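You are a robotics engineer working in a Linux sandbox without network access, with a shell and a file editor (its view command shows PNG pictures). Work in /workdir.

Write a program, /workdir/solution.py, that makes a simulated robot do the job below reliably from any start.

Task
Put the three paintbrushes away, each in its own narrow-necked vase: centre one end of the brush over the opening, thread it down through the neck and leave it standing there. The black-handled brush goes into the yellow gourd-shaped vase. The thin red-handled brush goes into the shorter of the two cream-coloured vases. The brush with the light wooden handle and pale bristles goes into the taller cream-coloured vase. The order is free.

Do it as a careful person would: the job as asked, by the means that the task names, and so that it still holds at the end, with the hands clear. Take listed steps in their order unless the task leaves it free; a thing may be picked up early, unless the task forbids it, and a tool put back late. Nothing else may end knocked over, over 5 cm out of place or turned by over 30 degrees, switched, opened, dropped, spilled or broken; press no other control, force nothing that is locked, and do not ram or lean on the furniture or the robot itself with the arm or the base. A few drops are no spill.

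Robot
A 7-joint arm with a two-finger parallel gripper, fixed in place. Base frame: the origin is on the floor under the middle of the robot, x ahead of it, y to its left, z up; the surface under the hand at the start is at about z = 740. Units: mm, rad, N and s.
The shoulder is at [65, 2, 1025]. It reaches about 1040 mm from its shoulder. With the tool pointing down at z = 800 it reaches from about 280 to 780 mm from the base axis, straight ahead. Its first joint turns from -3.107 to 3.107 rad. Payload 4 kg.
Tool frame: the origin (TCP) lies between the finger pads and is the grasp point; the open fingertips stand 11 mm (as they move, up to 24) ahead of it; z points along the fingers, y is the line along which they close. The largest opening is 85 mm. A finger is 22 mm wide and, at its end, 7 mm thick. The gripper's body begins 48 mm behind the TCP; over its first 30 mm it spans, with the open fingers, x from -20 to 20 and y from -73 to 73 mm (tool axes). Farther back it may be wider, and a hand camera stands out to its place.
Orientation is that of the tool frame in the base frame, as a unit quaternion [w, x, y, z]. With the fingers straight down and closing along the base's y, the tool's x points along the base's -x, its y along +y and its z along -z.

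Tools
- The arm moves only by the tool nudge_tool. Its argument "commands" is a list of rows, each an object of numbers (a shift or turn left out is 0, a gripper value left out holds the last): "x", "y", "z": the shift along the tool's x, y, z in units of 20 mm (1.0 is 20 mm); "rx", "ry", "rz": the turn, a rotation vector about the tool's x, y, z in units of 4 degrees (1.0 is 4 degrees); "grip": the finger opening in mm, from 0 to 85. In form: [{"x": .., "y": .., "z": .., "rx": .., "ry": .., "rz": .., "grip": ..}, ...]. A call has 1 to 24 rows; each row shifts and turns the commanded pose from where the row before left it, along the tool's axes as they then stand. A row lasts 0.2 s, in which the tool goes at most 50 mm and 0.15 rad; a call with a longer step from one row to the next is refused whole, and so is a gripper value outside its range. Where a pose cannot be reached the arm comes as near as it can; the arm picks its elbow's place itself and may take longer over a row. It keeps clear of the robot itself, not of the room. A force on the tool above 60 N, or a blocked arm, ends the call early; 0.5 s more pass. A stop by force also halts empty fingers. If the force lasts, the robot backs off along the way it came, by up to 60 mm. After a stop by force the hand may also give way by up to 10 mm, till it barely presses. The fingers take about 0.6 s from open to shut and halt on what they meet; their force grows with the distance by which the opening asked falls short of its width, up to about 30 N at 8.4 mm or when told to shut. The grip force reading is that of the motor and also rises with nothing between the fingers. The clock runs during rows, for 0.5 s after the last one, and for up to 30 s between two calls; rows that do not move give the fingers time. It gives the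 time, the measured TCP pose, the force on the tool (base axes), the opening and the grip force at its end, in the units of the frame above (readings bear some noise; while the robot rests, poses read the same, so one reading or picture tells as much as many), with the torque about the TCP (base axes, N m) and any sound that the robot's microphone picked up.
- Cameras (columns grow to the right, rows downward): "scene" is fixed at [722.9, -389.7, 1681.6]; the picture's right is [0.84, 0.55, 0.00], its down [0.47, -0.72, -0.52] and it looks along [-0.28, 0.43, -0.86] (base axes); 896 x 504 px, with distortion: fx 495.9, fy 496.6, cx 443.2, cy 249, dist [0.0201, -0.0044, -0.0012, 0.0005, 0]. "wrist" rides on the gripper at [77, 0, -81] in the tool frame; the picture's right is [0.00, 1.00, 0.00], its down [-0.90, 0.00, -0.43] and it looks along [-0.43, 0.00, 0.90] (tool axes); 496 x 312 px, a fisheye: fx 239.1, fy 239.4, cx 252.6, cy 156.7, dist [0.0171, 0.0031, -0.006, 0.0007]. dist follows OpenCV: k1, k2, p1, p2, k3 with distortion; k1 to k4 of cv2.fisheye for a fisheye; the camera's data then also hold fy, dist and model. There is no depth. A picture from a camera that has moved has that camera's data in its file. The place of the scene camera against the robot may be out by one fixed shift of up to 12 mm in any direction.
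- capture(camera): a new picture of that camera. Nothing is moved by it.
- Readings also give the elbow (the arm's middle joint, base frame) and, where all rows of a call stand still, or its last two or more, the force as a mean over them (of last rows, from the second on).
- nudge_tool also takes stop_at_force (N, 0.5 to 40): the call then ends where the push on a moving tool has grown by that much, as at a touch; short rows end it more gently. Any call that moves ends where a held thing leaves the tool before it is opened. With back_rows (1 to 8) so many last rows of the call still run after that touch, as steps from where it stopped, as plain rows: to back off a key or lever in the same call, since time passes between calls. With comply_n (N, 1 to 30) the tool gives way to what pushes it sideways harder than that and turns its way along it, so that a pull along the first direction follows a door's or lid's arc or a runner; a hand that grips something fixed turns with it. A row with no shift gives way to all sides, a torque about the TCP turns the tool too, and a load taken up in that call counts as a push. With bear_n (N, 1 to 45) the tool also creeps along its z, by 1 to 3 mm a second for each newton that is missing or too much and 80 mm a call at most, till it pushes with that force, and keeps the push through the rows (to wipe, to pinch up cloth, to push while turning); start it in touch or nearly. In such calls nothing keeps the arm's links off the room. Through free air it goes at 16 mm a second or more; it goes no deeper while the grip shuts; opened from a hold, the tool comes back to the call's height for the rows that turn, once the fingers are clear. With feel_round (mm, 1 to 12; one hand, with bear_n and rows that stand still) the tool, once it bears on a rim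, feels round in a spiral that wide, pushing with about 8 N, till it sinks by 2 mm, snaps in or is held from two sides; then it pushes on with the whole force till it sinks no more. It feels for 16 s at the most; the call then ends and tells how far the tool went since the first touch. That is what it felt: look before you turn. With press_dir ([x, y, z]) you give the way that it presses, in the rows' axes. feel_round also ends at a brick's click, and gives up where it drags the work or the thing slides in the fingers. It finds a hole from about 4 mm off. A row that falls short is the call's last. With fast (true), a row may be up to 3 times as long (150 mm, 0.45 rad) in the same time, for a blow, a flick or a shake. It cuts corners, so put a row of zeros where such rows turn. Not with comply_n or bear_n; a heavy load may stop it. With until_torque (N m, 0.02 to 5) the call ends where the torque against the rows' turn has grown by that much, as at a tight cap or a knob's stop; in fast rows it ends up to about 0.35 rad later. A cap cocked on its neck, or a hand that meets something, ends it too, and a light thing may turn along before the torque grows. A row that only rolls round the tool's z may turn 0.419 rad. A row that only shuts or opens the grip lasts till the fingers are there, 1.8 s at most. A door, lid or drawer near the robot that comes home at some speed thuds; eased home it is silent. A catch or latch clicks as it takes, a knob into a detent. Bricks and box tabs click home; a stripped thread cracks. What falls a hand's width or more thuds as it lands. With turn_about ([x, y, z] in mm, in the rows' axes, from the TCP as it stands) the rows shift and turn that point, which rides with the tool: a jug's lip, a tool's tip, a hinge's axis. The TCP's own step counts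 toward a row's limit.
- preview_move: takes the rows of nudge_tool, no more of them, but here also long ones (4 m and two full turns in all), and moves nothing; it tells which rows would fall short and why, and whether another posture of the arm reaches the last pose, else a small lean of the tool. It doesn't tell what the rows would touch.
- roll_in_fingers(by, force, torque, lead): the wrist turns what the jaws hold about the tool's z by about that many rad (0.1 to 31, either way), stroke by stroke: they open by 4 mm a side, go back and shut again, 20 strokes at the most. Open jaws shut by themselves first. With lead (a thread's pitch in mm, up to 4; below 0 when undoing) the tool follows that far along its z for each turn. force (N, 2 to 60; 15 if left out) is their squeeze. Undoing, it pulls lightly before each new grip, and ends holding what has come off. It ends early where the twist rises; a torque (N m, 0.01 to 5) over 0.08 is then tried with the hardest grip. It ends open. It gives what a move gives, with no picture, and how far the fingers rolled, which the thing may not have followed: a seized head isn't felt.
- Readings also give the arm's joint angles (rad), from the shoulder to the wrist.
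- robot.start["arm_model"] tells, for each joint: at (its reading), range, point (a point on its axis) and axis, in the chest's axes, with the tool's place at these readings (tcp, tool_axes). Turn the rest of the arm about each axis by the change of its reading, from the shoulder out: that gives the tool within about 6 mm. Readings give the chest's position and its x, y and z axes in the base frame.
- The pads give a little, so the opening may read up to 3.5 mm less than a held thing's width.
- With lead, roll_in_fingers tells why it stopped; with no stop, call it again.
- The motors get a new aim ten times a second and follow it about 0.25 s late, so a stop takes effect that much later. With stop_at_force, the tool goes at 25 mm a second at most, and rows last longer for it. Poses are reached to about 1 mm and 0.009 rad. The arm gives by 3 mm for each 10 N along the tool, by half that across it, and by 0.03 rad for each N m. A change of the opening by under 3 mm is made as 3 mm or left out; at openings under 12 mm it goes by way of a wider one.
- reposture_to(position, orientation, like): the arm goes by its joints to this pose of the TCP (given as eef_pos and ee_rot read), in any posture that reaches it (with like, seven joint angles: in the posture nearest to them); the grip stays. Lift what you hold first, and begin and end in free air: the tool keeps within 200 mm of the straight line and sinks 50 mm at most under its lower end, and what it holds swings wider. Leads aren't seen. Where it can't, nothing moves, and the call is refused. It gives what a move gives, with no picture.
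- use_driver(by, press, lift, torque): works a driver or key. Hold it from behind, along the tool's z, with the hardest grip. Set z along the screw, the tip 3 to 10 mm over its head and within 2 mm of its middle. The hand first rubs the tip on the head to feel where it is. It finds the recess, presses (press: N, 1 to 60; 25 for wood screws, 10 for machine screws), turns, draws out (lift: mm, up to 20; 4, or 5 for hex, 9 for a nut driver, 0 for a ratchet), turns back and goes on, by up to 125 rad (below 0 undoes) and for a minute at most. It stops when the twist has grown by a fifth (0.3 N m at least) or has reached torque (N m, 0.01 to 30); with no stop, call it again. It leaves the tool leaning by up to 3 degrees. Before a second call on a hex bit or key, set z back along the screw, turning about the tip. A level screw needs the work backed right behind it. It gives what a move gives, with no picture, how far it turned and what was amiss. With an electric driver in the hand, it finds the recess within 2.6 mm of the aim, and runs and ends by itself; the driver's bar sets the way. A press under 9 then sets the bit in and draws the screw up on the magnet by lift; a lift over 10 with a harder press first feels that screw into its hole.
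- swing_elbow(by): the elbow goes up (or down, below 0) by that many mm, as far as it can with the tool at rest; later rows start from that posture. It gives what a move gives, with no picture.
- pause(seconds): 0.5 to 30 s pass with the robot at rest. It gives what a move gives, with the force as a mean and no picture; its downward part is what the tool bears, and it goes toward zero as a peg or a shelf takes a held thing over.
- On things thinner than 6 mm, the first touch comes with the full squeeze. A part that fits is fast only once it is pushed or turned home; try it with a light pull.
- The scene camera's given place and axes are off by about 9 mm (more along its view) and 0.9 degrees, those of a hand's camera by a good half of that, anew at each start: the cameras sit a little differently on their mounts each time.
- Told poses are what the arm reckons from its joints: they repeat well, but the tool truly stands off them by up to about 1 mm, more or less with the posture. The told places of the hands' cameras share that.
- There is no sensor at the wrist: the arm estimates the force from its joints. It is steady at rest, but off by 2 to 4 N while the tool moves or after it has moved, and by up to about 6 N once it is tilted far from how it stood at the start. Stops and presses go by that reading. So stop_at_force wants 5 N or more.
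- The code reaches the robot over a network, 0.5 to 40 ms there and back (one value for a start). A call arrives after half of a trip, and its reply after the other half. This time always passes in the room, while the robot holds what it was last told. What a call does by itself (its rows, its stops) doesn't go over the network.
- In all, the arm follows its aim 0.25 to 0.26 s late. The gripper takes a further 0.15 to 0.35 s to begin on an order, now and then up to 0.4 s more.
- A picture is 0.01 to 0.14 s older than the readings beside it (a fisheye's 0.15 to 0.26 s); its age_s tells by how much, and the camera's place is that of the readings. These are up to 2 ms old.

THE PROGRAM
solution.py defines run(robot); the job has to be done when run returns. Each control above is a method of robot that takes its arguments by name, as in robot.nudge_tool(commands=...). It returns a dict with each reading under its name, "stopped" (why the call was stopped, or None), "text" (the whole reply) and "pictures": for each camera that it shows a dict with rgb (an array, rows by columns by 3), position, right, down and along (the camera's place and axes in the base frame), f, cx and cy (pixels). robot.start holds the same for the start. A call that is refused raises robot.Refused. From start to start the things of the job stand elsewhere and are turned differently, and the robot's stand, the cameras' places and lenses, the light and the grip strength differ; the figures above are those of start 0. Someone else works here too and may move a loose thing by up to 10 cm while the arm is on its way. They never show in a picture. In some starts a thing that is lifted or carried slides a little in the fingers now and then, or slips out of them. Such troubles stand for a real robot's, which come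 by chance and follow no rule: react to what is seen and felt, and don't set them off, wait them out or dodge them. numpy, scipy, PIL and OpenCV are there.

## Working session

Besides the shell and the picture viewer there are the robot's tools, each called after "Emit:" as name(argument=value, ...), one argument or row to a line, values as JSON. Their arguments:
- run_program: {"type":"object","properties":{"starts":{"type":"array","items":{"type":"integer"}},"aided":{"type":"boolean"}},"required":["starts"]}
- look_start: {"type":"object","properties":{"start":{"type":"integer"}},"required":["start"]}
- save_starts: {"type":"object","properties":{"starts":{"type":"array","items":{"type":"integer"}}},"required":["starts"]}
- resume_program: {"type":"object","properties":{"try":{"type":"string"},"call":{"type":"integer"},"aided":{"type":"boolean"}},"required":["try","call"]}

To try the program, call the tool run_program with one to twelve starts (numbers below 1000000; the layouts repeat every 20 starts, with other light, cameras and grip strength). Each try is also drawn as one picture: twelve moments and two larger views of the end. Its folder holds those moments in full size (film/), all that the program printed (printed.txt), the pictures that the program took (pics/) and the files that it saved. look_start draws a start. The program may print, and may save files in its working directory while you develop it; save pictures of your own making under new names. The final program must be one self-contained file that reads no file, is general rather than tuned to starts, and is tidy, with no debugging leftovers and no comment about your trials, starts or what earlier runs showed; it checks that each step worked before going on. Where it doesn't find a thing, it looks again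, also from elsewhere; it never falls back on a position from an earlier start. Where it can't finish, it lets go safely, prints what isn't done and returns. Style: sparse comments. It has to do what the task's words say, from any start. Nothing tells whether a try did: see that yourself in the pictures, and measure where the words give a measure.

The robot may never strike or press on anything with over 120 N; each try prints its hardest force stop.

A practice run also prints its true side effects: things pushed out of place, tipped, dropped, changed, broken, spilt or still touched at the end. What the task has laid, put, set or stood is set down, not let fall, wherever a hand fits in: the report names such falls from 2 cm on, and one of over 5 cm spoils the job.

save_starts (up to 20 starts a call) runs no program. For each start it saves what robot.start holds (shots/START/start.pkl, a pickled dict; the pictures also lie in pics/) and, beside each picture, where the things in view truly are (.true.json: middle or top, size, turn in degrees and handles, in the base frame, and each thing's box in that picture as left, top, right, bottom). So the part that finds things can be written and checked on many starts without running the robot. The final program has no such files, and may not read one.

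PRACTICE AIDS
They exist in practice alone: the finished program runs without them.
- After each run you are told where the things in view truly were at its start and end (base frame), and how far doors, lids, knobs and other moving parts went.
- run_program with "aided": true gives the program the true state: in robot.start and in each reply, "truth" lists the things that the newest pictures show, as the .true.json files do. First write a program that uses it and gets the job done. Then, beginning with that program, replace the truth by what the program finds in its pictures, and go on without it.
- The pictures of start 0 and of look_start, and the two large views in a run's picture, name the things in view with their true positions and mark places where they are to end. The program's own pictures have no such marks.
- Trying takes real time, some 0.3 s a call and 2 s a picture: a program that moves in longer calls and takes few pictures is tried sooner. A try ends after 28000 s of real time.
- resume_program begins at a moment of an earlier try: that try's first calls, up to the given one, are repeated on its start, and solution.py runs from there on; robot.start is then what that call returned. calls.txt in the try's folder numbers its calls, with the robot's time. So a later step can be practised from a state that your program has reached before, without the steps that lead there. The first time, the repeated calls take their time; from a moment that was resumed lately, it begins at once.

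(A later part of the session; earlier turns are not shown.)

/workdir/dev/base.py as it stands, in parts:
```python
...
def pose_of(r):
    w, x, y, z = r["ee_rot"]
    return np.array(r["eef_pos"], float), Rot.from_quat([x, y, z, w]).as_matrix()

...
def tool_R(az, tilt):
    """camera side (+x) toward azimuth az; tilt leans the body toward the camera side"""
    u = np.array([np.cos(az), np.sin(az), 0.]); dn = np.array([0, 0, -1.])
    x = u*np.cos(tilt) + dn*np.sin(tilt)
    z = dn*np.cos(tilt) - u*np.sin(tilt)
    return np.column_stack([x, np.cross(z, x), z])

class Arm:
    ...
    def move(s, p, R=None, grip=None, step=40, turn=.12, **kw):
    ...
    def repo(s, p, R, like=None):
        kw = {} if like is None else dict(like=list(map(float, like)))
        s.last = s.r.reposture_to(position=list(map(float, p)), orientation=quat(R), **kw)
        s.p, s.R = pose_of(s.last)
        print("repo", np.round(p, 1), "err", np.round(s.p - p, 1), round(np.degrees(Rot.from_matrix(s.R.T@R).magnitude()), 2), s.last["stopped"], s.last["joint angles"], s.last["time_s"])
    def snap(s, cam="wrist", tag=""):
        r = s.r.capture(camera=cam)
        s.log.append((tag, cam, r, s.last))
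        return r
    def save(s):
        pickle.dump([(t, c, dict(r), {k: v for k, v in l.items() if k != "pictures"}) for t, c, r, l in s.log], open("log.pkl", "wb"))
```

View /workdir/runs/002_start0/film.png

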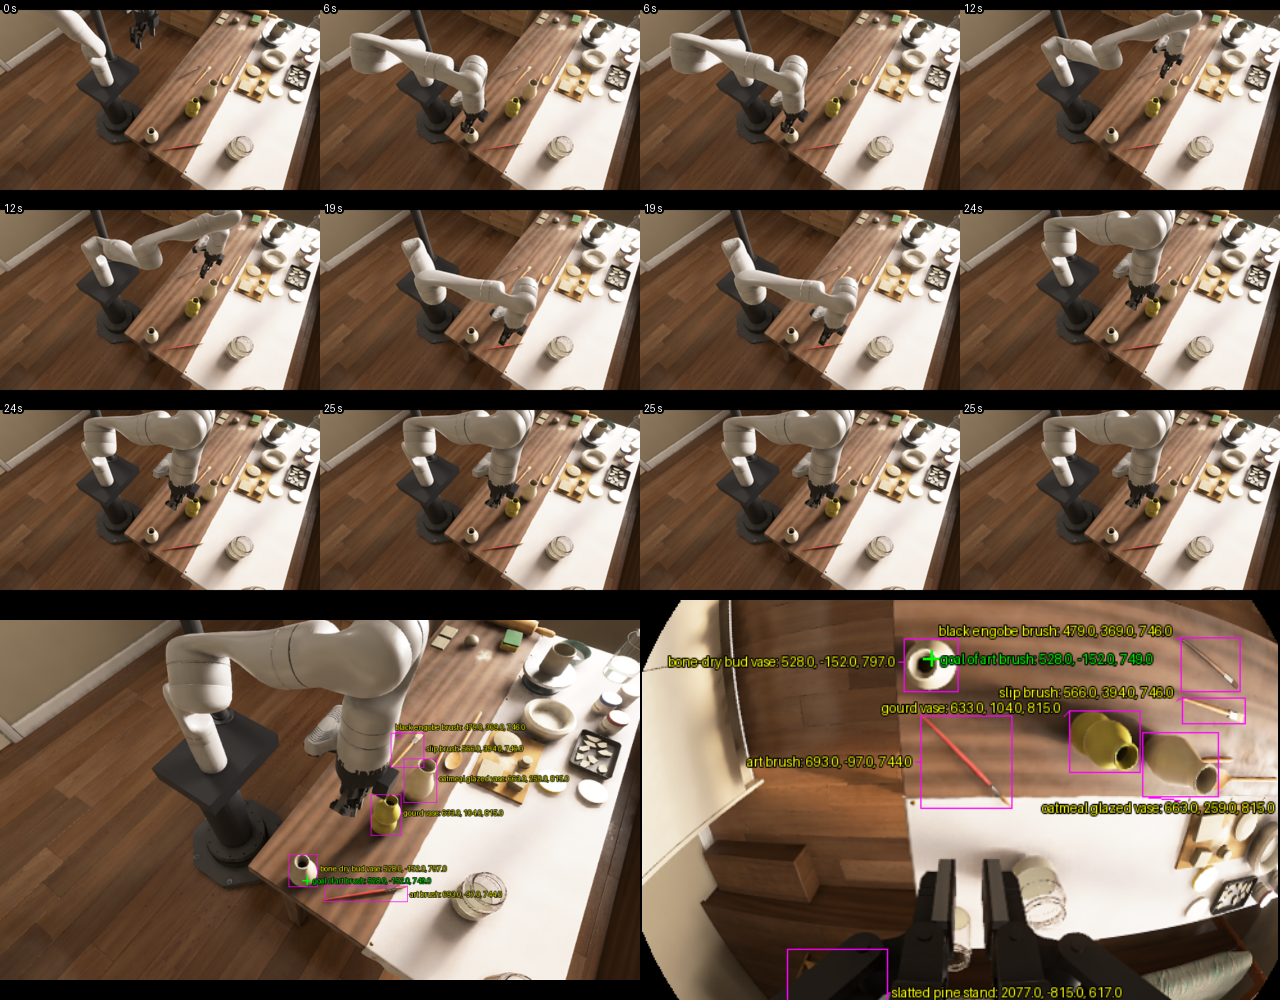

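```bash
cd /workdir; cat > dev/kin.py <<'EOF'

class Kin:
    def __init__(s, start):
        m = start["arm_model"]
        c = np.array(start["chest position"], float); A = np.array(start["chest axes"], float).T
        s.q0 = np.array(m["at"]); s.lim = np.array(m["range"])
        s.pt = np.array(m["point"]) @ A.T + c
        ax = np.array(m["axis"]) @ A.T
        s.ax = ax/np.linalg.norm(ax, axis=1)[:, None]
        s.tcp = A @ np.array(m["tcp"]) + c
        s.R0 = Rot.from_matrix(A @ np.array(m["tool_axes"]).T).as_matrix()
        s.K = np.array([np.cross(np.eye(3), a) for a in s.ax]); s.K2 = s.K @ s.K
    def fk(s, q):
        q = np.atleast_2d(q); n = len(q); d = q - s.q0
        R = np.tile(np.eye(3), (n, 1, 1)); t = np.zeros((n, 3))
        P = np.empty((n, 7, 3)); A = np.empty((n, 7, 3))
        for j in range(7):
            P[:, j] = R @ s.pt[j] + t; A[:, j] = R @ s.ax[j]
            E = np.eye(3) + np.sin(d[:, j])[:, None, None]*s.K[j] + (1-np.cos(d[:, j]))[:, None, None]*s.K2[j]
            R = R @ E; t = P[:, j] - R @ s.pt[j]
        return R @ s.tcp + t, R @ s.R0, P, A
    def ik(s, p, R, q, iters=40, margin=.05):
        q = np.array(np.atleast_2d(q), float)
        for _ in range(iters):
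            pp, RR, P, A = s.fk(q)
            e = np.hstack([(p - pp)/400, Rot.from_matrix(R @ RR.transpose(0, 2, 1)).as_rotvec()])
            J = np.concatenate([np.cross(A, pp[:, None]-P)/400, A], 2)
            dq = (J @ np.linalg.solve(J.transpose(0, 2, 1) @ J + 1e-3*np.eye(6), e[..., None]))[..., 0]
            dq *= np.minimum(1, .5/(np.abs(dq).max(1, keepdims=True)+1e-9))
            q = np.clip(q + dq, s.lim[:, 0]+margin, s.lim[:, 1]-margin)
        return q, np.linalg.norm(e, axis=1) < 2e-3
EOF
cat dev/base.py dev/kin.py > dev/lib0.py; cd dev; python3 -c "
from lib0 import *
np.set_printoptions(precision=2,suppress=True,linewidth=200)
st=pickle.load(open('../shots/0/start.pkl','rb'))
k=Kin(st)
p,R,P,A=k.fk(np.zeros(7)); print(p,R,P,A)
for t,c,r,l in pickle.load(open('../runs/002_start0/log.pkl','rb')):
    p,R,P,A=k.fk(l['joint angles']); pp,RR=pose_of(l)
    print(p[0]-pp, np.degrees(Rot.from_matrix(R[0]@RR.T).as_rotvec()))
    pic=r['pictures'][c]
    if c=='wrist': print('   ',RR.T@(pic['position']-pp), RR.T@pic['along'], RR.T@pic['right'],pic['age_s'])
for s in range(20):
    print(pickle.load(open(f'../shots/{s}/start.pkl','rb'))['joint angles'])
rng=np.random.default_rng(0)
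q,ok=k.ik(np.array([500,100,900.]),tool_R(np.pi,0),rng.uniform(k.lim[:,0],k.lim[:,1],(60,7)))
P=k.fk(q)[2]
for i in np.argsort(-P[:,3,2]):
    if ok[i]: print(q[i],P[i,3])
"
```

```text
[[  59.97    1.35 2069.52]] [[[-1. -0. -0.]
  [ 0. -1.  0.]
  [-0.  0.  1.]]] [[[  60.     -0.01  896.5 ]
  [  60.03   -5.38 1024.9 ]
  [  59.98  -11.76 1235.33]
  [  59.98   -5.36 1445.66]
  [  59.9     0.98 1654.09]
  [  59.97    1.19 1760.02]
  [  59.99    1.36 1927.42]]] [[[ 0.  0.  1.]
  [ 0.  1.  0.]
  [ 0.  0. -1.]
  [ 0.  1. -0.]
  [ 0.  0. -1.]
  [ 0.  1. -0.]
  [ 0. -0. -1.]]]
[-0.04 -0.46  0.11] [-0.05  0.03 -0.07]
    [ 76.7   -0.09 -81.6 ] [-0.43 -0.    0.9 ] [-0.  1.  0.] 0.155
[-0.01  0.3  -0.13] [-0.06  0.05 -0.03]
    [ 76.6   -0.15 -81.4 ] [-0.43 -0.    0.9 ] [-0.  1.  0.] 0.166
[-0.08 -0.21 -0.11] [ 0.12 -0.01 -0.04]
    [ 76.6   -0.76 -81.1 ] [-0.43 -0.    0.9 ] [0. 1. 0.] 0.162
[ 0.04 -0.17 -0.04] [-0.02  0.04 -0.08]
    [ 76.81  -0.37 -81.47] [-0.43 -0.    0.9 ] [-0.  1.  0.] 0.165
[ 0.01 -0.51 -0.64] [-0.14  0.02 -0.07]
    [ 76.81   0.27 -81.26] [-0.43 -0.    0.9 ] [-0.  1.  0.] 0.182
[-0.27  0.24 -0.43] [-0.02 -0.01  0.09]
    [ 76.64  -0.11 -81.36] [-0.43 -0.    0.9 ] [0. 1. 0.] 0.169
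[-0.27  0.38 -0.04] [ 0.02 -0.08  0.09]
    [ 76.44  -0.64 -81.42] [-0.43 -0.    0.9 ] [-0.  1.  0.] 0.184
[ 0.25 -0.51 -0.26] [-0.08 -0.1   0.06]
    [ 76.75  -0.25 -81.22] [-0.43 -0.    0.9 ] [-0.  1.  0.] 0.167
[ 0.19  0.3  -0.05] [ 0.03 -0.02 -0.03]
    [ 76.54  -0.16 -81.65] [-0.43 -0.    0.9 ] [-0.  1.  0.] 0.174
[ 0.61 -0.15 -0.05] [-0.01 -0.16  0.01]
    [ 76.63  -0.27 -81.3 ] [-0.43 -0.    0.9 ] [-0.  1.  0.] 0.157
[-0.35 -0.02 -0.41] [0.01 0.1  0.04]
[-0.35 -0.02 -0.41] [0.01 0.1  0.04]
    [ 76.44  -0.35 -81.35] [-0.43 -0.    0.9 ] [0. 1. 0.] 0.18
[-0.16 -0.86  0.47] [-0.02 -0.08 -0.06]
[-0.16 -0.86  0.47] [-0.02 -0.08 -0.06]
    [ 76.54  -0.56 -81.25] [-0.43 -0.    0.9 ] [-0.  1.  0.] 0.158
[2.03, -0.4, 1.276, 1.382, 0.398, 1.857, 2.482]
[-0.192, 0.232, 0.499, 1.37, -0.11, 1.567, -2.461]
[1.141, 0.079, -0.002, 1.463, 0.0, 1.6, 1.998]
[-0.037, 0.035, 0.599, 1.307, -0.021, 1.806, -2.513]
[-0.862, 0.599, -1.543, 1.379, 0.604, 1.712, 2.564]
[-0.431, 0.401, -1.051, 1.292, 0.347, 1.639, 2.581]
[1.018, 0.066, 0.091, 1.321, -0.005, 1.754, 2.213]
[2.159, -0.422, 1.269, 1.497, 0.408, 1.758, 2.304]
[0.417, 0.248, -0.223, 1.152, 0.056, 1.747, 2.517]
[-0.469, 0.237, 0.199, 1.148, -0.047, 1.759, -2.489]
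[0.391, 0.311, -0.26, 1.154, 0.077, 1.684, 2.512]
[0.01, 0.168, 0.557, 1.426, -0.087, 1.578, -2.608]
[0.991, 0.065, -0.03, 1.492, 0.002, 1.585, 2.121]
[-0.103, 0.01, 0.155, 1.429, -0.002, 1.7, -2.883]
[0.974, 0.073, -0.016, 1.328, 0.0, 1.742, 2.152]
[1.833, -0.534, 1.169, 1.459, 0.513, 1.869, 2.585]
[2.079, -0.408, 1.288, 1.583, 0.393, 1.669, 2.365]
[1.059, 0.087, 0.017, 1.257, -0.002, 1.798, 2.1]
[0.318, 0.223, 0.641, 1.436, -0.133, 1.527, -2.826]
[0.906, 0.234, 0.002, 1.335, 0.0, 1.576, 2.239]
[ 0.07  0.51 -0.23  1.71 -3.   -0.94 -0.35] [ 262.43    7.83 1393.74]
[ 0.07  0.51 -0.23  1.71 -3.   -0.94 -0.35] [ 262.43    7.83 1393.74]
[ 0.07  0.51 -0.23  1.71 -3.   -0.94 -0.35] [ 262.44    7.81 1393.74]
[ 0.51  0.51  0.42  1.73  2.9  -0.96  0.  ] [ 243.53   95.39 1391.38]
[-0.03  0.52 -0.37  1.71  0.22  0.95  2.72] [ 268.42  -11.91 1390.3 ]
[-0.08  0.54 -0.45  1.7  -2.86 -0.96 -0.48] [ 272.2   -23.63 1387.55]
[ 2.94 -0.54  2.59  1.73 -2.81 -0.96 -0.48] [ 272.78  -24.85 1387.45]
[ 0.66  0.54  0.65  1.73 -0.38  0.99 -3.  ] [ 239.41  129.56 1382.86]
[ 2.75 -0.64  2.26  1.74 -2.58 -1.04 -0.7 ] [ 294.12  -79.04 1365.85]
[ 2.71 -0.67  2.18  1.74  0.62  1.07  2.39] [ 300.57  -92.52 1357.86]
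[ 0.91  0.71  1.12  1.74 -0.7   1.15 -2.71] [ 237.96  213.35 1341.1 ]
[-2.31 -0.71 -2.07  1.69 -0.68  1.16 -2.71] [ 238.18  215.5  1339.68]
[ 0.95  0.76  1.22  1.74  2.37 -1.21  0.49] [ 239.97  233.73 1325.17]
[ 2.63 -0.79  1.95  1.74  0.8   1.18  2.23] [ 323.89 -133.67 1324.49]
[-0.44  0.8  -1.15  1.69  0.78  1.19  2.23] [ 325.09 -135.57 1322.44]
[ 2.59 -0.89  1.8   1.74  0.91  1.28  2.13] [ 342.03 -158.2  1294.48]
[ 1.02  1.03  1.6   1.75 -1.03  1.51 -2.42] [ 261.84  303.54 1235.53]
[ 1.02  1.06  1.63  1.75 -1.06  1.54 -2.41] [ 264.81  307.93 1226.09]
[-0.5   1.15 -1.63  1.69  1.15  1.57  1.94] [ 388.49 -193.88 1203.12]
[ 1.    1.19  1.78  1.75 -1.15  1.69 -2.33] [ 281.73  323.92 1177.15]
[-0.48  1.26 -1.76  1.69 -1.91 -1.71 -1.26] [ 407.24 -196.32 1159.66]
[-2.22 -1.28 -1.28  1.69 -1.23  1.81 -2.29] [ 295.46  328.82 1141.46]
[-0.47  1.31 -1.82  1.69  1.28  1.78  1.86] [ 415.8  -194.44 1138.41]
[ 0.97  1.33  1.94  1.74 -1.26  1.88 -2.27] [ 304.81  329.32 1119.28]
[ 2.64 -1.37  1.23  1.74  1.31  1.86  1.83] [ 425.05 -189.84 1113.52]
[ 0.93  1.41  2.04  1.74  1.83 -1.99  0.9 ] [ 319.29  326.01 1086.47]
[ 0.93  1.41  2.04  1.74  1.83 -1.99  0.9 ] [ 319.29  326.01 1086.47]
[ 0.93  1.41  2.04  1.74  1.83 -1.99  0.9 ] [ 319.29  326.01 1086.47]
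[ 2.68 -1.46  1.12  1.74  1.37  1.99  1.8 ] [ 438.24 -177.55 1075.36]
[-0.4   1.46 -2.01  1.69 -1.74 -1.99 -1.35] [ 438.47 -177.6  1075.18]
```

```bash
cd /workdir; python3 -c "
import cv2,numpy as np
ims=[cv2.resize(cv2.imread(f'runs/002_start0/pics/{n:03d}_wrist.png'),None,fx=1.6,fy=1.6,interpolation=cv2.INTER_CUBIC) for n in (5,8,13,26)]
cv2.imwrite('m0.png',np.vstack([np.hstack(ims[:2]),np.hstack(ims[2:])]))
"
```

```text
(no output)
```

View /workdir/m0.png

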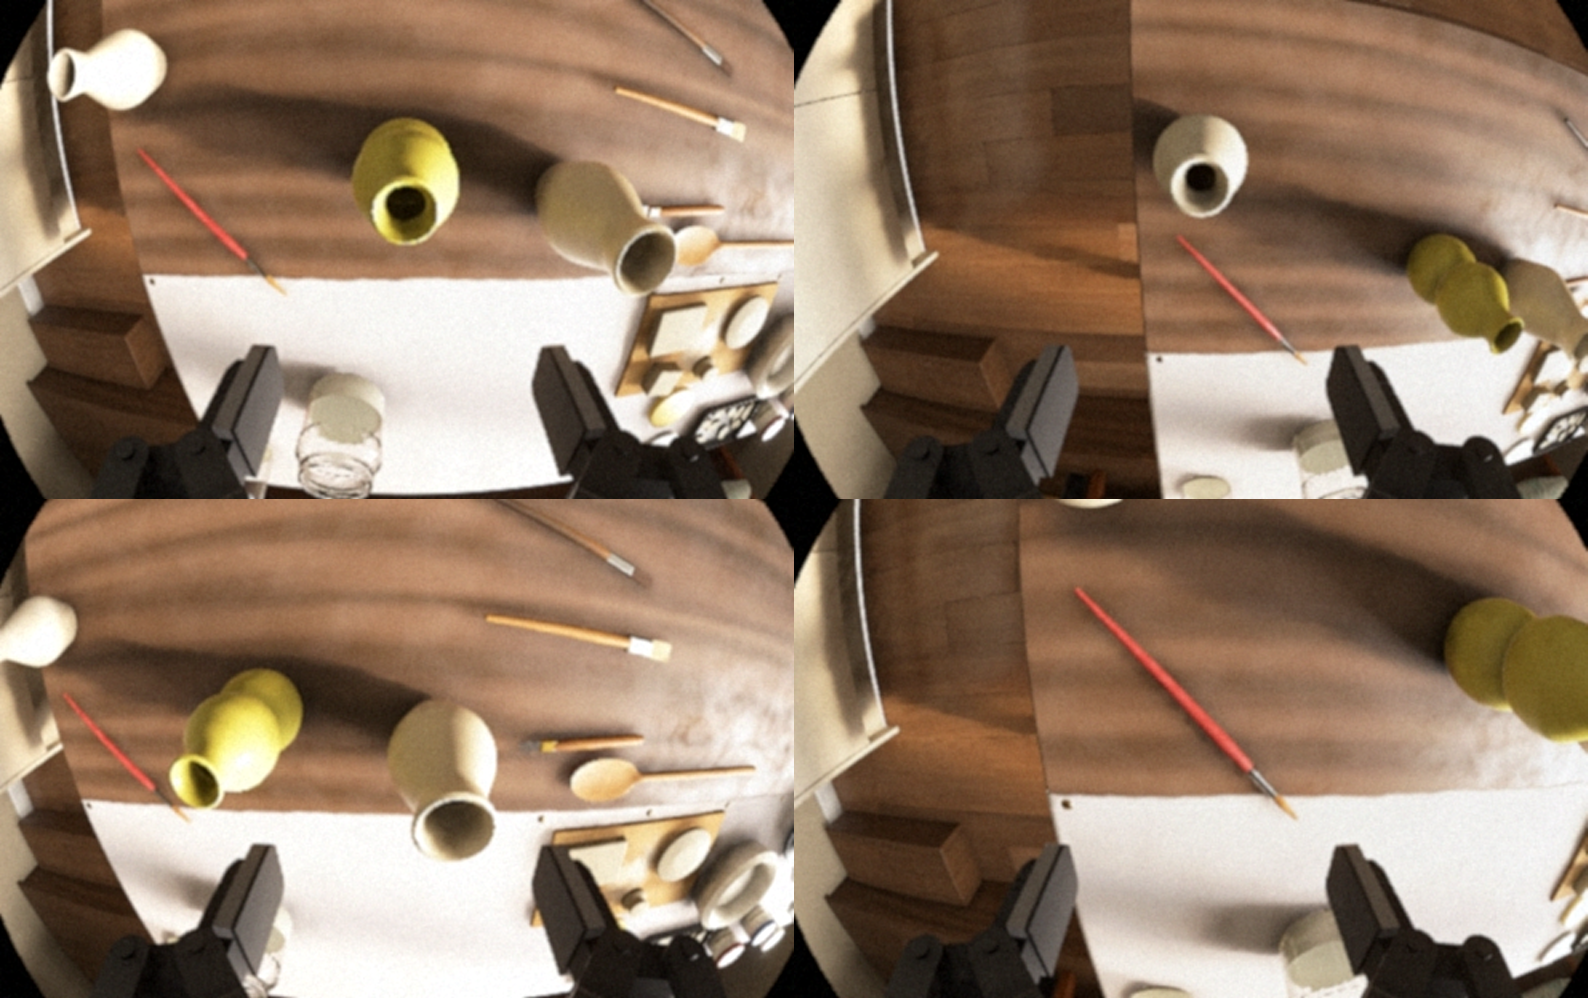

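```bash
cd /workdir; cat > dev/e2.py <<'EOF'
def run(robot):
    a = Arm(robot); k = Kin(robot.start)
    rng = np.random.default_rng(0)
    cam = robot.start["pictures"]["scene"]
    def go(p, R):
        q0 = np.array(a.last["joint angles"])
        seeds = np.vstack([q0, rng.uniform(k.lim[:, 0], k.lim[:, 1], (100, 7))*[.4, .5, .3, 1, 1, 1, 1]])
        q, ok = k.ik(np.array(p, float), R, seeds, margin=.15)
        P = k.fk(q)[2]
        cost = np.abs(q - q0).max(1) + .3*np.abs(q - q0).sum(1) - P[:, 3, 2]/100 + 100*~ok
        for i in np.argsort(cost)[:4]:
            if not ok[i]: print("no ik"); return
            print("like", q[i].round(2))
            try:
                t = time.time(); a.repo(p, R, q[i]); print(time.time()-t, a.last["text"][:300] if i == 0 else ""); return
            except robot.Refused as e: print("refused", e)
    p = cam["position"] + cam["along"]*520 + cam["down"]*40
    print(p)
    r, d, f = cam["right"], cam["down"], cam["along"]
    z = r; 
    for sg in (1, -1):
        z = r*sg
        go(p + 80*z, np.column_stack([-d, np.cross(z, -d), z])); a.move(a.p, grip=35); a.r.pause(seconds=.5); a.snap("scene")
        go(p + 80*z, np.column_stack([-f, np.cross(z, -f), z])); a.r.pause(seconds=.5); a.snap("scene")
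    a.move(a.p, grip=12); a.r.pause(seconds=.5); a.snap("scene")
    a.move(a.p, grip=85); a.r.pause(seconds=.5); a.snap("scene")
    go([500, 100, 1100], tool_R(np.pi, 0))
    go([500, 100, 1100], tool_R(0, 0))
    go([500, 100, 1100], tool_R(np.pi/2, .4))
    go([600, 100, 1100], tool_R(np.pi/2, -1.1))
    a.move(a.p - [0, 0, 100]); a.move(a.p - [0, 0, 80]); a.move(a.p + [0, 0, 180])
    a.save()
EOF
cat dev/base.py dev/kin.py dev/e2.py > solution.py
```

```text
(no output)
```

Emit:
run_program(
  starts=[18],
  aided=true,
)

```text
start 18: the program ran to its end; ended at 76 s after 27 calls; force stops 0; side effects: none; picture: runs/003_start18/film.png
truly, at the start (base frame, mm): black engobe brush middle [344.0, 112.0, 746.0], turned 137.0 degrees; gourd vase middle [619.0, 3.0, 815.0], turned 132.0 degrees; slatted pine stand middle [1977.0, -865.0, 617.0], turned -90.0 degrees; art brush middle [444.0, -74.0, 744.0], turned -17.0 degrees; bone-dry bud vase middle [406.0, -218.0, 797.0], turned -78.0 degrees; slip brush middle [359.0, 463.0, 746.0], turned -122.0 degrees; oatmeal glazed vase middle [523.0, 141.0, 815.0], turned 115.0 degrees
truly, at the end (base frame, mm): black engobe brush middle [344.0, 112.0, 746.0], turned 137.0 degrees; gourd vase middle [619.0, 3.0, 815.0], turned 132.0 degrees; art brush middle [444.0, -74.0, 744.0], turned -17.0 degrees; bone-dry bud vase middle [406.0, -218.0, 797.0], turned -78.0 degrees; slip brush middle [359.0, 463.0, 746.0], turned -122.0 degrees; oatmeal glazed vase middle [523.0, 141.0, 815.0], turned 115.0 degrees; slip jar middle [829.0, -17.0, 806.0], turned -92.0 degrees; wire scoring tool middle [573.0, 359.0, 746.0], turned -86.0 degrees
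0.0 None [] [-0.035, 0.937, 0.031, 0.663, 1.557, -1.901, -0.6] [-2.5, -1.0, 6.2] 35.6 1.2 15.7
like [-0.04  0.94 -0.    0.66  1.58 -1.89 -2.17]
repo [ 628.5  270.1 1263.7] err [-0.2  0.2 -0.4] 0.26 None [-0.042, 0.939, 0.005, 0.665, 1.574, -1.894, -2.168] 22.1
3.015643358230591 time_s: 22.1
eef_pos: [628.3, 270.3, 1263.3]
ee_rot: [0.67, -0.58, -0.403, -0.23]
contact_force: [-2.5, 1.6, 4.3]
ft_torque: [-0.46, -0.28, -0.24]
gripper_width: 35.6
finger_force: 0.0
joint angles: [-0.042, 0.939, 0.005, 0.665, 1.574, -1.894, -2.168]
elbow: [399.0, -20.0, 1273.1]
chest position: [0
like [ 0.75  1.01  0.38  0.52  1.27  1.86 -2.44]
repo [ 672.7  116.4 1263.7] err [-0.2 -0.3 -0.4] 0.17 None [0.761, 1.014, 0.417, 0.527, 1.236, 1.847, -2.438] 35.3
7.747789144515991 
move [ 672.5  116.1 1263.3] err [-0.2  0.1  0.3] 0.11 None [] [0.761, 1.014, 0.417, 0.525, 1.236, 1.847, -2.438] [-2.3, 2.2, 2.3] 35.6 0.9 36.1
like [ 0.76  1.01  0.42  0.53  1.23  1.84 -0.87]
repo [ 672.7  116.4 1263.7] err [-0.2 -0.1  0.1] 0.31 None [0.763, 1.016, 0.424, 0.524, 1.232, 1.847, -0.871] 42.5
3.7220375537872314 
move [ 672.5  116.3 1263.8] err [ 0.  -0.1  0. ] 0.48 None [] [0.763, 1.016, 0.424, 0.524, 1.232, 1.847, -0.864] [-1.9, 1.3, 4.4] 12.4 0.9 44.7
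move [ 672.5  116.2 1263.8] err [0. 0. 0.] 0.0 None [] [0.763, 1.016, 0.424, 0.524, 1.232, 1.847, -0.864] [-2.0, 1.2, 4.3] 85.2 1.0 47.1
like [ 0.94  0.52  1.26  1.31 -0.49  1.65 -2.9 ]
repo [ 500  100 1100] err [-0.3  0.3  0.2] 0.2 None [0.934, 0.51, 1.236, 1.306, -0.478, 1.648, -2.92] 54.8
5.147509574890137 
like [ 0.67  0.37  0.69  1.3  -0.23  1.55 -0.01]
repo [ 500  100 1100] err [-0.3 -0.5 -0.2] 0.11 None [0.62, 0.356, 0.611, 1.299, -0.201, 1.548, -0.033] 63.9
6.653862714767456 
like [0.62 0.44 0.26 1.21 0.26 1.66 1.2 ]
repo [ 500  100 1100] err [ 0.  -0.1 -0.7] 0.29 None [0.63, 0.44, 0.279, 1.21, 0.258, 1.651, 1.206] 68.1
4.545354843139648 
like [-0.37  0.71 -0.11  1.21 -0.97  1.64  2.  ]
repo [ 600  100 1100] err [-0.1  0.1 -0.2] 0.18 None [-0.375, 0.707, -0.112, 1.213, -0.963, 1.635, 1.993] 72.5
3.543064594268799 
move [599.9 100.1 999.8] err [ 0.1 -0.2  0.2] 0.26 None [] [-0.37, 0.819, -0.094, 1.342, -0.963, 1.51, 2.201] [-2.8, 1.0, 3.8] 85.2 1.2 73.6
move [600.   99.9 920. ] err [ 0.8 -0.1  0.6] 0.16 None [] [-0.363, 0.939, -0.082, 1.386, -0.974, 1.424, 2.344] [-1.6, -0.8, 3.2] 85.2 0.7 74.5
move [ 600.8   99.8 1100.6] err [-1.1  1.1 -0.1] 0.49 None [] [-0.361, 0.702, -0.089, 1.213, -0.974, 1.642, 1.995] [-1.6, 0.6, 1.7] 85.2 1.4 76.1
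```

```bash
cd /workdir/dev; cat > cam.py <<'EOF'

class Cam:
    def __init__(s, pic):
        s.pos = np.array(pic["position"], float)
        s.R = Rot.from_matrix(np.column_stack([pic["right"], pic["down"], pic["along"]])).as_matrix()
        s.f = np.array([pic["f"], pic.get("fy", pic["f"])]); s.c = np.array([pic["cx"], pic["cy"]])
        s.k = np.array(pic.get("dist", np.zeros(5))); s.fish = pic.get("model") == "fisheye"
        s.rgb = pic["rgb"]
    def project(s, P):
        X = (np.asarray(P) - s.pos) @ s.R; k = s.k
        if s.fish:
            r = np.hypot(X[..., 0], X[..., 1]) + 1e-9; t = np.arctan2(r, X[..., 2]); t2 = np.minimum(t*t, 2)
            u = X[..., :2]*(t*(1 + t2*(k[0] + t2*(k[1] + t2*(k[2] + t2*k[3]))))/r)[..., None]
        else:
            u = X[..., :2]/np.maximum(X[..., 2:], 1); x, y = u[..., 0], u[..., 1]; r2 = np.minimum(x*x + y*y, 2)
            g = 1 + r2*(k[0] + r2*(k[1] + r2*k[4]))
            u = np.stack([x*g + 2*k[2]*x*y + k[3]*(r2 + 2*x*x), y*g + k[2]*(r2 + 2*y*y) + 2*k[3]*x*y], -1)
        return u*s.f + s.c
EOF
cat base.py kin.py cam.py > lib0.py; python3 -c "
from lib0 import *
L=pickle.load(open('../runs/003_start18/log.pkl','rb'))
out=[]
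for i,(t,c,r,l) in enumerate(L):
    cam=Cam(r['pictures'][c]); p,R=pose_of(l)
    ax=0 if i in (0,2) else 1
    zz,xx=np.meshgrid(np.arange(-330,50,.5),np.arange(-110,130,.5))
    P=p+zz[...,None]*R[:,2]+xx[...,None]*R[:,ax]
    uv=cam.project(P).astype(np.float32)
    im=cv2.remap(cam.rgb[...,::-1],uv[...,0],uv[...,1],cv2.INTER_CUBIC)
    im=(255*(im/255)**.6).astype(np.uint8)
    for z in range(-300,50,50): cv2.line(im,((z+330)*2,0),((z+330)*2,480),(0,255,0) if z else (0,0,255),1)
    for x in range(-100,130,50): cv2.line(im,(0,(x+110)*2),(760,(x+110)*2),(0,255,0) if x else (0,0,255),1)
    out.append(im)
cv2.imwrite('../m0.png',np.vstack([np.hstack(out[i:i+2]) for i in (0,2,4)]))
"
```

```text
(no output)
```

View /workdir/m0.png

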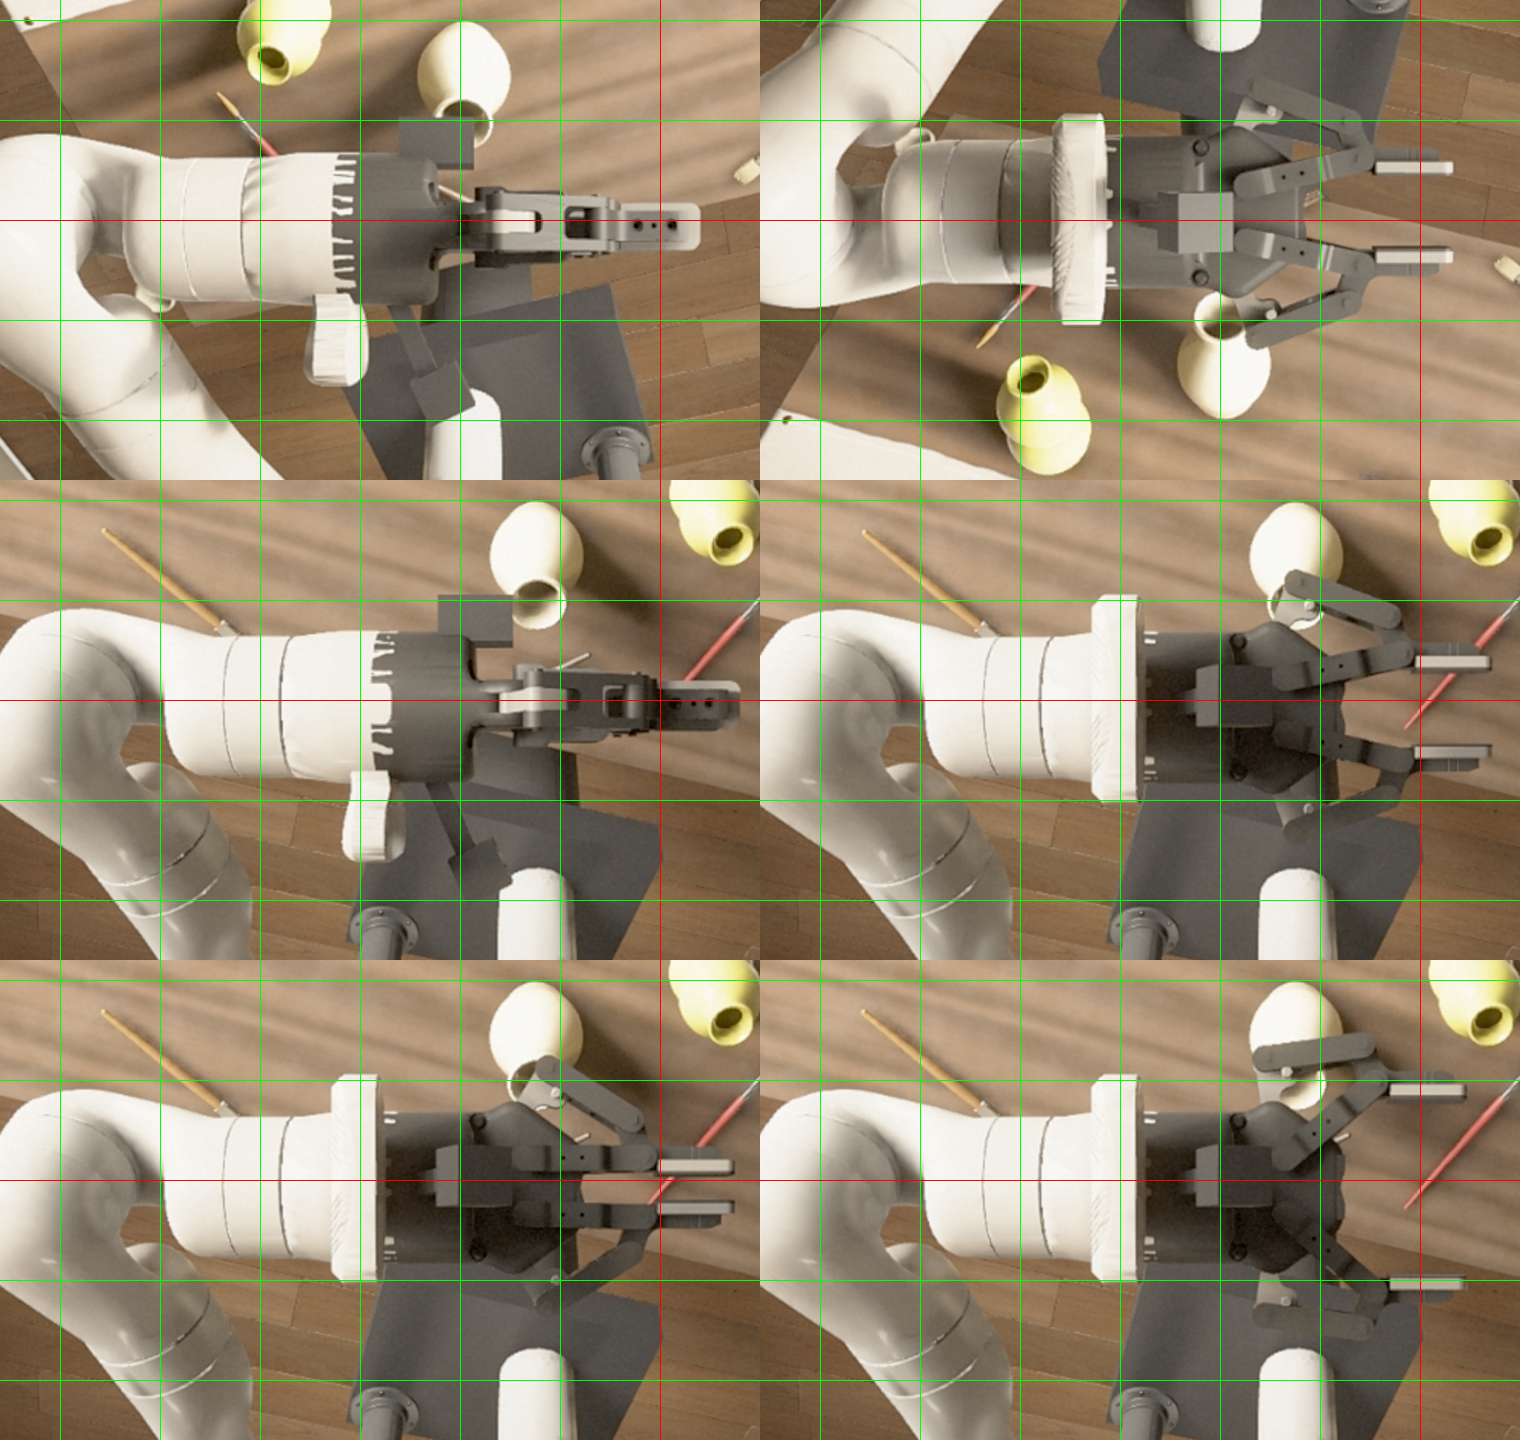

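```bash
cd /workdir/dev; cat > p_head.py <<'EOF'
"""Put three paintbrushes, handle first, into their vases."""
import cv2
import numpy as np
from scipy.optimize import least_squares
from scipy.spatial.transform import Rotation as Rot

TABLE = 739.5
UP = np.array([0.0, 0.0, 1.0])

# Vase outlines as (height, radius) pairs.
VASES = {
    "gourd vase": dict(outline=[(0, 22), (15, 33), (35, 37), (55, 33), (68, 27), (85, 33), (100, 32), (120, 22), (135, 15), (151, 18)]),
    "short cream vase": dict(outline=[(0, 20), (20, 33), (38, 37), (60, 31), (85, 17), (98, 14), (116, 18)]),
    "tall cream vase": dict(outline=[(0, 24), (25, 38), (50, 43), (80, 37), (115, 22), (130, 20), (151, 24)]),
}
BRUSHES = {
    "black brush": dict(vase="gourd vase", length=190, grip=152, radius=6),
    "wooden brush": dict(vase="tall cream vase", length=200, grip=158, radius=6),
    "red brush": dict(vase="short cream vase", length=225, grip=135, radius=4.5),
}


def heading(angle):
    return np.array([np.cos(angle), np.sin(angle), 0.0])


def tool_axes(yaw, lean):
    """Fingers down, camera side toward yaw; a positive lean lowers the camera side."""
    x = heading(yaw) * np.cos(lean) - UP * np.sin(lean)
    z = -UP * np.cos(lean) - heading(yaw) * np.sin(lean)
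    return np.column_stack([x, np.cross(z, x), z])


def turn_between(a, b):
    return Rot.from_matrix(a.T @ b).as_rotvec()

EOF
cat > p_plan.py <<'EOF'

def hand_spheres():
    paired = [(6, 23, 15, 9), (-6, 23, 15, 9), (0, 25, 2, 14), (0, 33, -22, 20), (0, 41, -45, 22),
              (0, 49, -70, 22), (0, 20, -80, 30), (62, 24, -160, 27), (-38, 8, -109, 24)]
    single = [(85, 0, -107, 22), (60, 0, -122, 12)] + [(0, 0, z, 41) for z in range(-125, -260, -30)]
    return np.array(paired + [(x, -y, z, r) for x, y, z, r in paired] + single, float)


class Planner:
    """Kinematics, and clearance of the arm from what stands on the table."""

    def __init__(self, start):
        model = start["arm_model"]
        chest, axes = np.array(start["chest position"]), np.array(start["chest axes"])
        self.home, self.limits = np.array(model["at"]), np.array(model["range"])
        self.points = np.array(model["point"]) @ axes + chest
        self.axes = np.array(model["axis"]) @ axes
        self.axes /= np.linalg.norm(self.axes, axis=1, keepdims=True)
        self.tcp = np.array(model["tcp"]) @ axes + chest
        self.tool = Rot.from_matrix((np.array(model["tool_axes"]) @ axes).T).as_matrix()
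        self.cross = np.array([np.cross(np.eye(3), a) for a in self.axes])
        self.hand = hand_spheres()
        self.load = np.zeros((0, 4))
        self.obstacles = {}
        self.rng = np.random.default_rng(0)

    def forward(self, q):
        q = np.atleast_2d(q) - self.home
        R, t = np.tile(np.eye(3), (len(q), 1, 1)), np.zeros((len(q), 3))
        points, axes = np.empty((2, len(q), 7, 3))
        for j, K in enumerate(self.cross):
            points[:, j], axes[:, j] = R @ self.points[j] + t, R @ self.axes[j]
            a = q[:, j, None, None]
            R = R @ (np.eye(3) + np.sin(a) * K + (1 - np.cos(a)) * (K @ K))
            t = points[:, j] - R @ self.points[j]
        return R @ self.tcp + t, R @ self.tool, points, axes

    def inverse(self, p, R, q, steps=30, margin=0.1):
        q = np.array(np.atleast_2d(q), float)
        for _ in range(steps):
            at, axes_at, points, axes = self.forward(q)
            D = R @ axes_at.transpose(0, 2, 1)
            error = np.hstack([(p - at) / 400, Rot.from_matrix(D).as_rotvec()])
            J = np.concatenate([np.cross(axes, at[:, None] - points) / 400, axes], 2)
            dq = (J @ np.linalg.solve(J.transpose(0, 2, 1) @ J + 1e-3 * np.eye(6), error[..., None]))[..., 0]
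            dq /= np.maximum(1, 2 * np.abs(dq).max(1, keepdims=True))
            q = np.clip(q + dq, self.limits[:, 0] + margin, self.limits[:, 1] - margin)
        return q, np.linalg.norm(error, axis=1) < 2e-3

    def gap(self, centres, radii, ignore=None):
        """Least distance of sets of spheres from the vases and from the clutter at the far side."""
        height = centres[..., 2] - TABLE
        far = np.stack([765 - centres[..., 0], height - 160])
        gap = np.where(far.max(0) > 0, np.linalg.norm(np.maximum(far, 0), axis=0), far.max(0))
        for name, (xy, outline) in self.obstacles.items():
            if name != ignore:
                out = np.linalg.norm(centres[..., :2] - xy, axis=-1)[..., None] - outline[:, 1]
                gap = np.minimum(gap, np.hypot(np.maximum(out, 0), height[..., None] - outline[:, 0]).min(-1))
        return (gap - radii).min(-1)

    def hand_gap(self, p, R, ignore=None):
        spheres = np.vstack([self.hand, self.load])
        return self.gap(p[..., None, :] + spheres[:, :3] @ np.swapaxes(R, -1, -2), spheres[:, 3], ignore)

    def arm_gap(self, q):
        points = self.forward(q)[2]
        t = np.linspace(0, 1, 7)[:, None]
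        centres = np.concatenate([points[:, a, None] * (1 - t) + points[:, b, None] * t for a, b in ((1, 3), (3, 5))], 1)
        return np.minimum(self.gap(centres, 55), centres[..., 2].min(1) - TABLE - 90)

    def postures(self, paths, now):
        """Postures that carry the tool along whole paths of poses: (cost, path index, first posture)."""
        seeds = []
        for path in paths:
            p = path[0][0]
            turn = np.arctan2(p[1], p[0] - self.points[0, 0])
            seeds.append(now)
            for swing, roll, bend in np.ndindex(3, 3, 2):
                seeds.append([turn + 0.4 * (swing - 1), 0.6, 0.7 * (swing - 1), 1.5, 2.0 * (roll - 1), 2 * bend - 1, 0])
        q = np.array(seeds, float)
        index = np.repeat(np.arange(len(paths)), len(q) // len(paths))
        first, cost = None, np.zeros(len(q))
        for k in range(len(paths[0])):
            p = np.array([path[k][0] for path in paths])[index]
            R = np.array([path[k][1] for path in paths])[index]
            if k == 0:
                q = self.inverse(p, R, q, 12, -10)[0]
                q = (q + np.pi) % (2 * np.pi) - np.pi
            before = q
            q, ok = self.inverse(p, R, q, 12, 0.15 if k == 0 else 0.0)
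            slack = np.minimum(q - self.limits[:, 0], self.limits[:, 1] - q).min(1)
            ok &= (slack > 0.1) & (q[:, 3] > 0.3)
            if k == 0:
                first = q
            else:
                ok &= np.abs(q - before).max(1) < 0.7
                cost += np.abs(q - before).max(1)
            ok[ok] = self.arm_gap(q[ok]) > 15 if ok.any() else []
            weak = 4 * np.maximum(0.4 - slack, 0) + 2 * np.maximum(0.6 - q[:, 3], 0) + 2 * np.maximum(0.4 - np.abs(q[:, 5]), 0)
            cost += (weak + 0.5 * np.abs(q[:, 2]) + 0.5 * np.maximum(np.abs(q[:, 0]) - 1.5, 0)) * 3 / len(paths[0])
            q, first, cost, index = q[ok], first[ok], cost[ok], index[ok]
            if not len(q):
                return []
        travel = np.abs(first - now)
        cost += 0.5 * travel.max(1) + 0.1 * travel.sum(1)
        return [(cost[i], index[i], first[i]) for i in np.argsort(cost)]

EOF
cat > truthlib.py <<'EOF'
import json,pickle,time
NAMES={"black engobe brush":"black brush","slip brush":"wooden brush","art brush":"red brush","gourd vase":"gourd vase","bone-dry bud vase":"short cream vase","oatmeal glazed vase":"tall cream vase"}
def truth_of(s):
    t={x['name']:x for c in ('wrist','scene') for x in json.load(open(f'/workdir/shots/{s%20}/pics/000_{c}.true.json'))['things']}
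    return {NAMES[k]:v for k,v in t.items() if k in NAMES}
EOF
cat > t_feas.py <<'EOF'
exec(open('p_head.py').read()+open('p_plan.py').read()+open('truthlib.py').read())
np.set_printoptions(precision=2,suppress=True,linewidth=200)
def dense(o):
    o=np.array(o,float); h=np.linspace(0,o[-1,0],16); return np.column_stack([h,np.interp(h,o[:,0],o[:,1])])
for s in range(20):
    st=pickle.load(open(f'../shots/{s}/start.pkl','rb')); T=truth_of(s); pl=Planner(st); now=np.array(st['joint angles'])
    for v in VASES: pl.obstacles[v]=(np.array(T[v]['centre'][:2]),dense(VASES[v]['outline']))
    msg=[]
    t0=time.time()
    for b,B in BRUSHES.items():
        yaw=np.radians(T[b]['yaw']); c=np.array(T[b]['centre']); 
        res=''
        for lean in (16,22,30):
            R=tool_axes(yaw,np.radians(lean)); g=c+heading(yaw)*(B['grip']-B['length']/2); g[2]=TABLE+5
            p=g-R@[5,0,21]
            path=[(p+UP*h,R) for h in (160,100,50,0)]
            gap=min(pl.hand_gap(*x) for x in path)
            res+=f" {gap:4.0f}{'+' if pl.postures([path],now) else '-'}"
        v=np.array(T[B['vase']]['centre']); v[2]=TABLE+8+B['grip']
        paths=[]
        for az in np.radians(np.arange(0,360,20)):
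            R=tool_axes(az,np.radians(22-90)); p=v-R@[5,0,21]
            path=[(p+UP*h,R) for h in (190,120,60,0)]
            if min(pl.hand_gap(*x,B['vase']) for x in path)>15: paths.append(path)
        ps=pl.postures(paths,now)
        msg.append(res+f" ins {len(set(i for _,i,_ in ps)):2d}/{len(paths):2d}")
    print(s,' | '.join(msg),round(time.time()-t0,1))
EOF
python3 t_feas.py
```

```text
0   139+  142-  147- ins  9/10 |   121-  121-  120- ins  7/ 9 |   -49-  -56-  -64- ins  8/18 0.3
1    60+   46+   34+ ins  7/ 7 |   265-  270-  276- ins  7/ 9 |   103+   98+   94+ ins  7/18 0.3
2   102+  106+  108+ ins  7/15 |   139+  135+  130+ ins  6/16 |   174+  179+  183+ ins  9/13 0.4
3   163-  166-  168- ins  6/11 |   144+  145+  147+ ins  7/17 |    85+   76+   70+ ins  9/13 0.4
4    14+   20+   23+ ins  7/17 |    60+   47+   33+ ins  8/ 9 |    17+    8+  -10+ ins  8/ 9 0.4
5   108+  114+  118+ ins 10/11 |   225+  228+  230+ ins  9/15 |    12+   -0+   -7+ ins  7/ 7 0.4
6    36+   42+   45+ ins  8/10 |   105+   92+   78+ ins  7/11 |   -34+  -43-  -54- ins  8/18 0.3
7    50+   54+   57+ ins  8/16 |   268-  266-  265- ins  7/ 9 |    32+   18+    6+ ins  8/18 0.3
8   127+  130-  134- ins  8/18 |    -3+  -14+  -21+ ins  7/18 |    -2+  -12+  -19+ ins  7/17 0.4
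9   105+  108+  112+ ins  7/ 8 |   218+  219+  221+ ins  8/15 |    17+    8+   -9+ ins  7/14 0.4
10   -17+  -19+  -17+ ins  5/15 |   119+  107+   90+ ins  5/17 |    80+   70+   48+ ins  9/11 0.4
11    65+   68+   72+ ins  9/ 9 |    36+   40+   43+ ins  8/18 |    71+   70+   70+ ins  7/16 0.4
12   133+  138+  142+ ins  8/18 |   143+  144+  146+ ins  9/15 |   152+  155-  161- ins  9/12 0.4
13    18+    4+  -11+ ins  8/10 |   -17+  -27+  -25+ ins  7/16 |   204+  206+  207+ ins  6/ 6 0.4
14    64+   67+   68- ins  8/ 8 |   236+  240+  244+ ins  7/10 |    36-   37-   38- ins  7/18 0.3
15    96+   95+   92+ ins  7/10 |   252+  253-  255- ins  7/15 |    18+   12+    4+ ins  6/13 0.3
16    16+   10+    5+ ins  8/18 |    32+   32+   27+ ins  8/18 |    41+   40+   36+ ins  5/ 9 0.4
17   154+  152+  151+ ins  7/13 |    44+   41+   39+ ins  8/15 |    29+   32+   36+ ins  9/13 0.4
18   144+  148+  150+ ins  6/11 |   221+  217+  213+ ins  7/16 |    58+   56+   51+ ins  8/18 0.4
19    92+   89+   86+ ins  7/18 |   116+  106+   96+ ins  7/ 9 |    46+   40+   32+ ins  8/18 0.4
```

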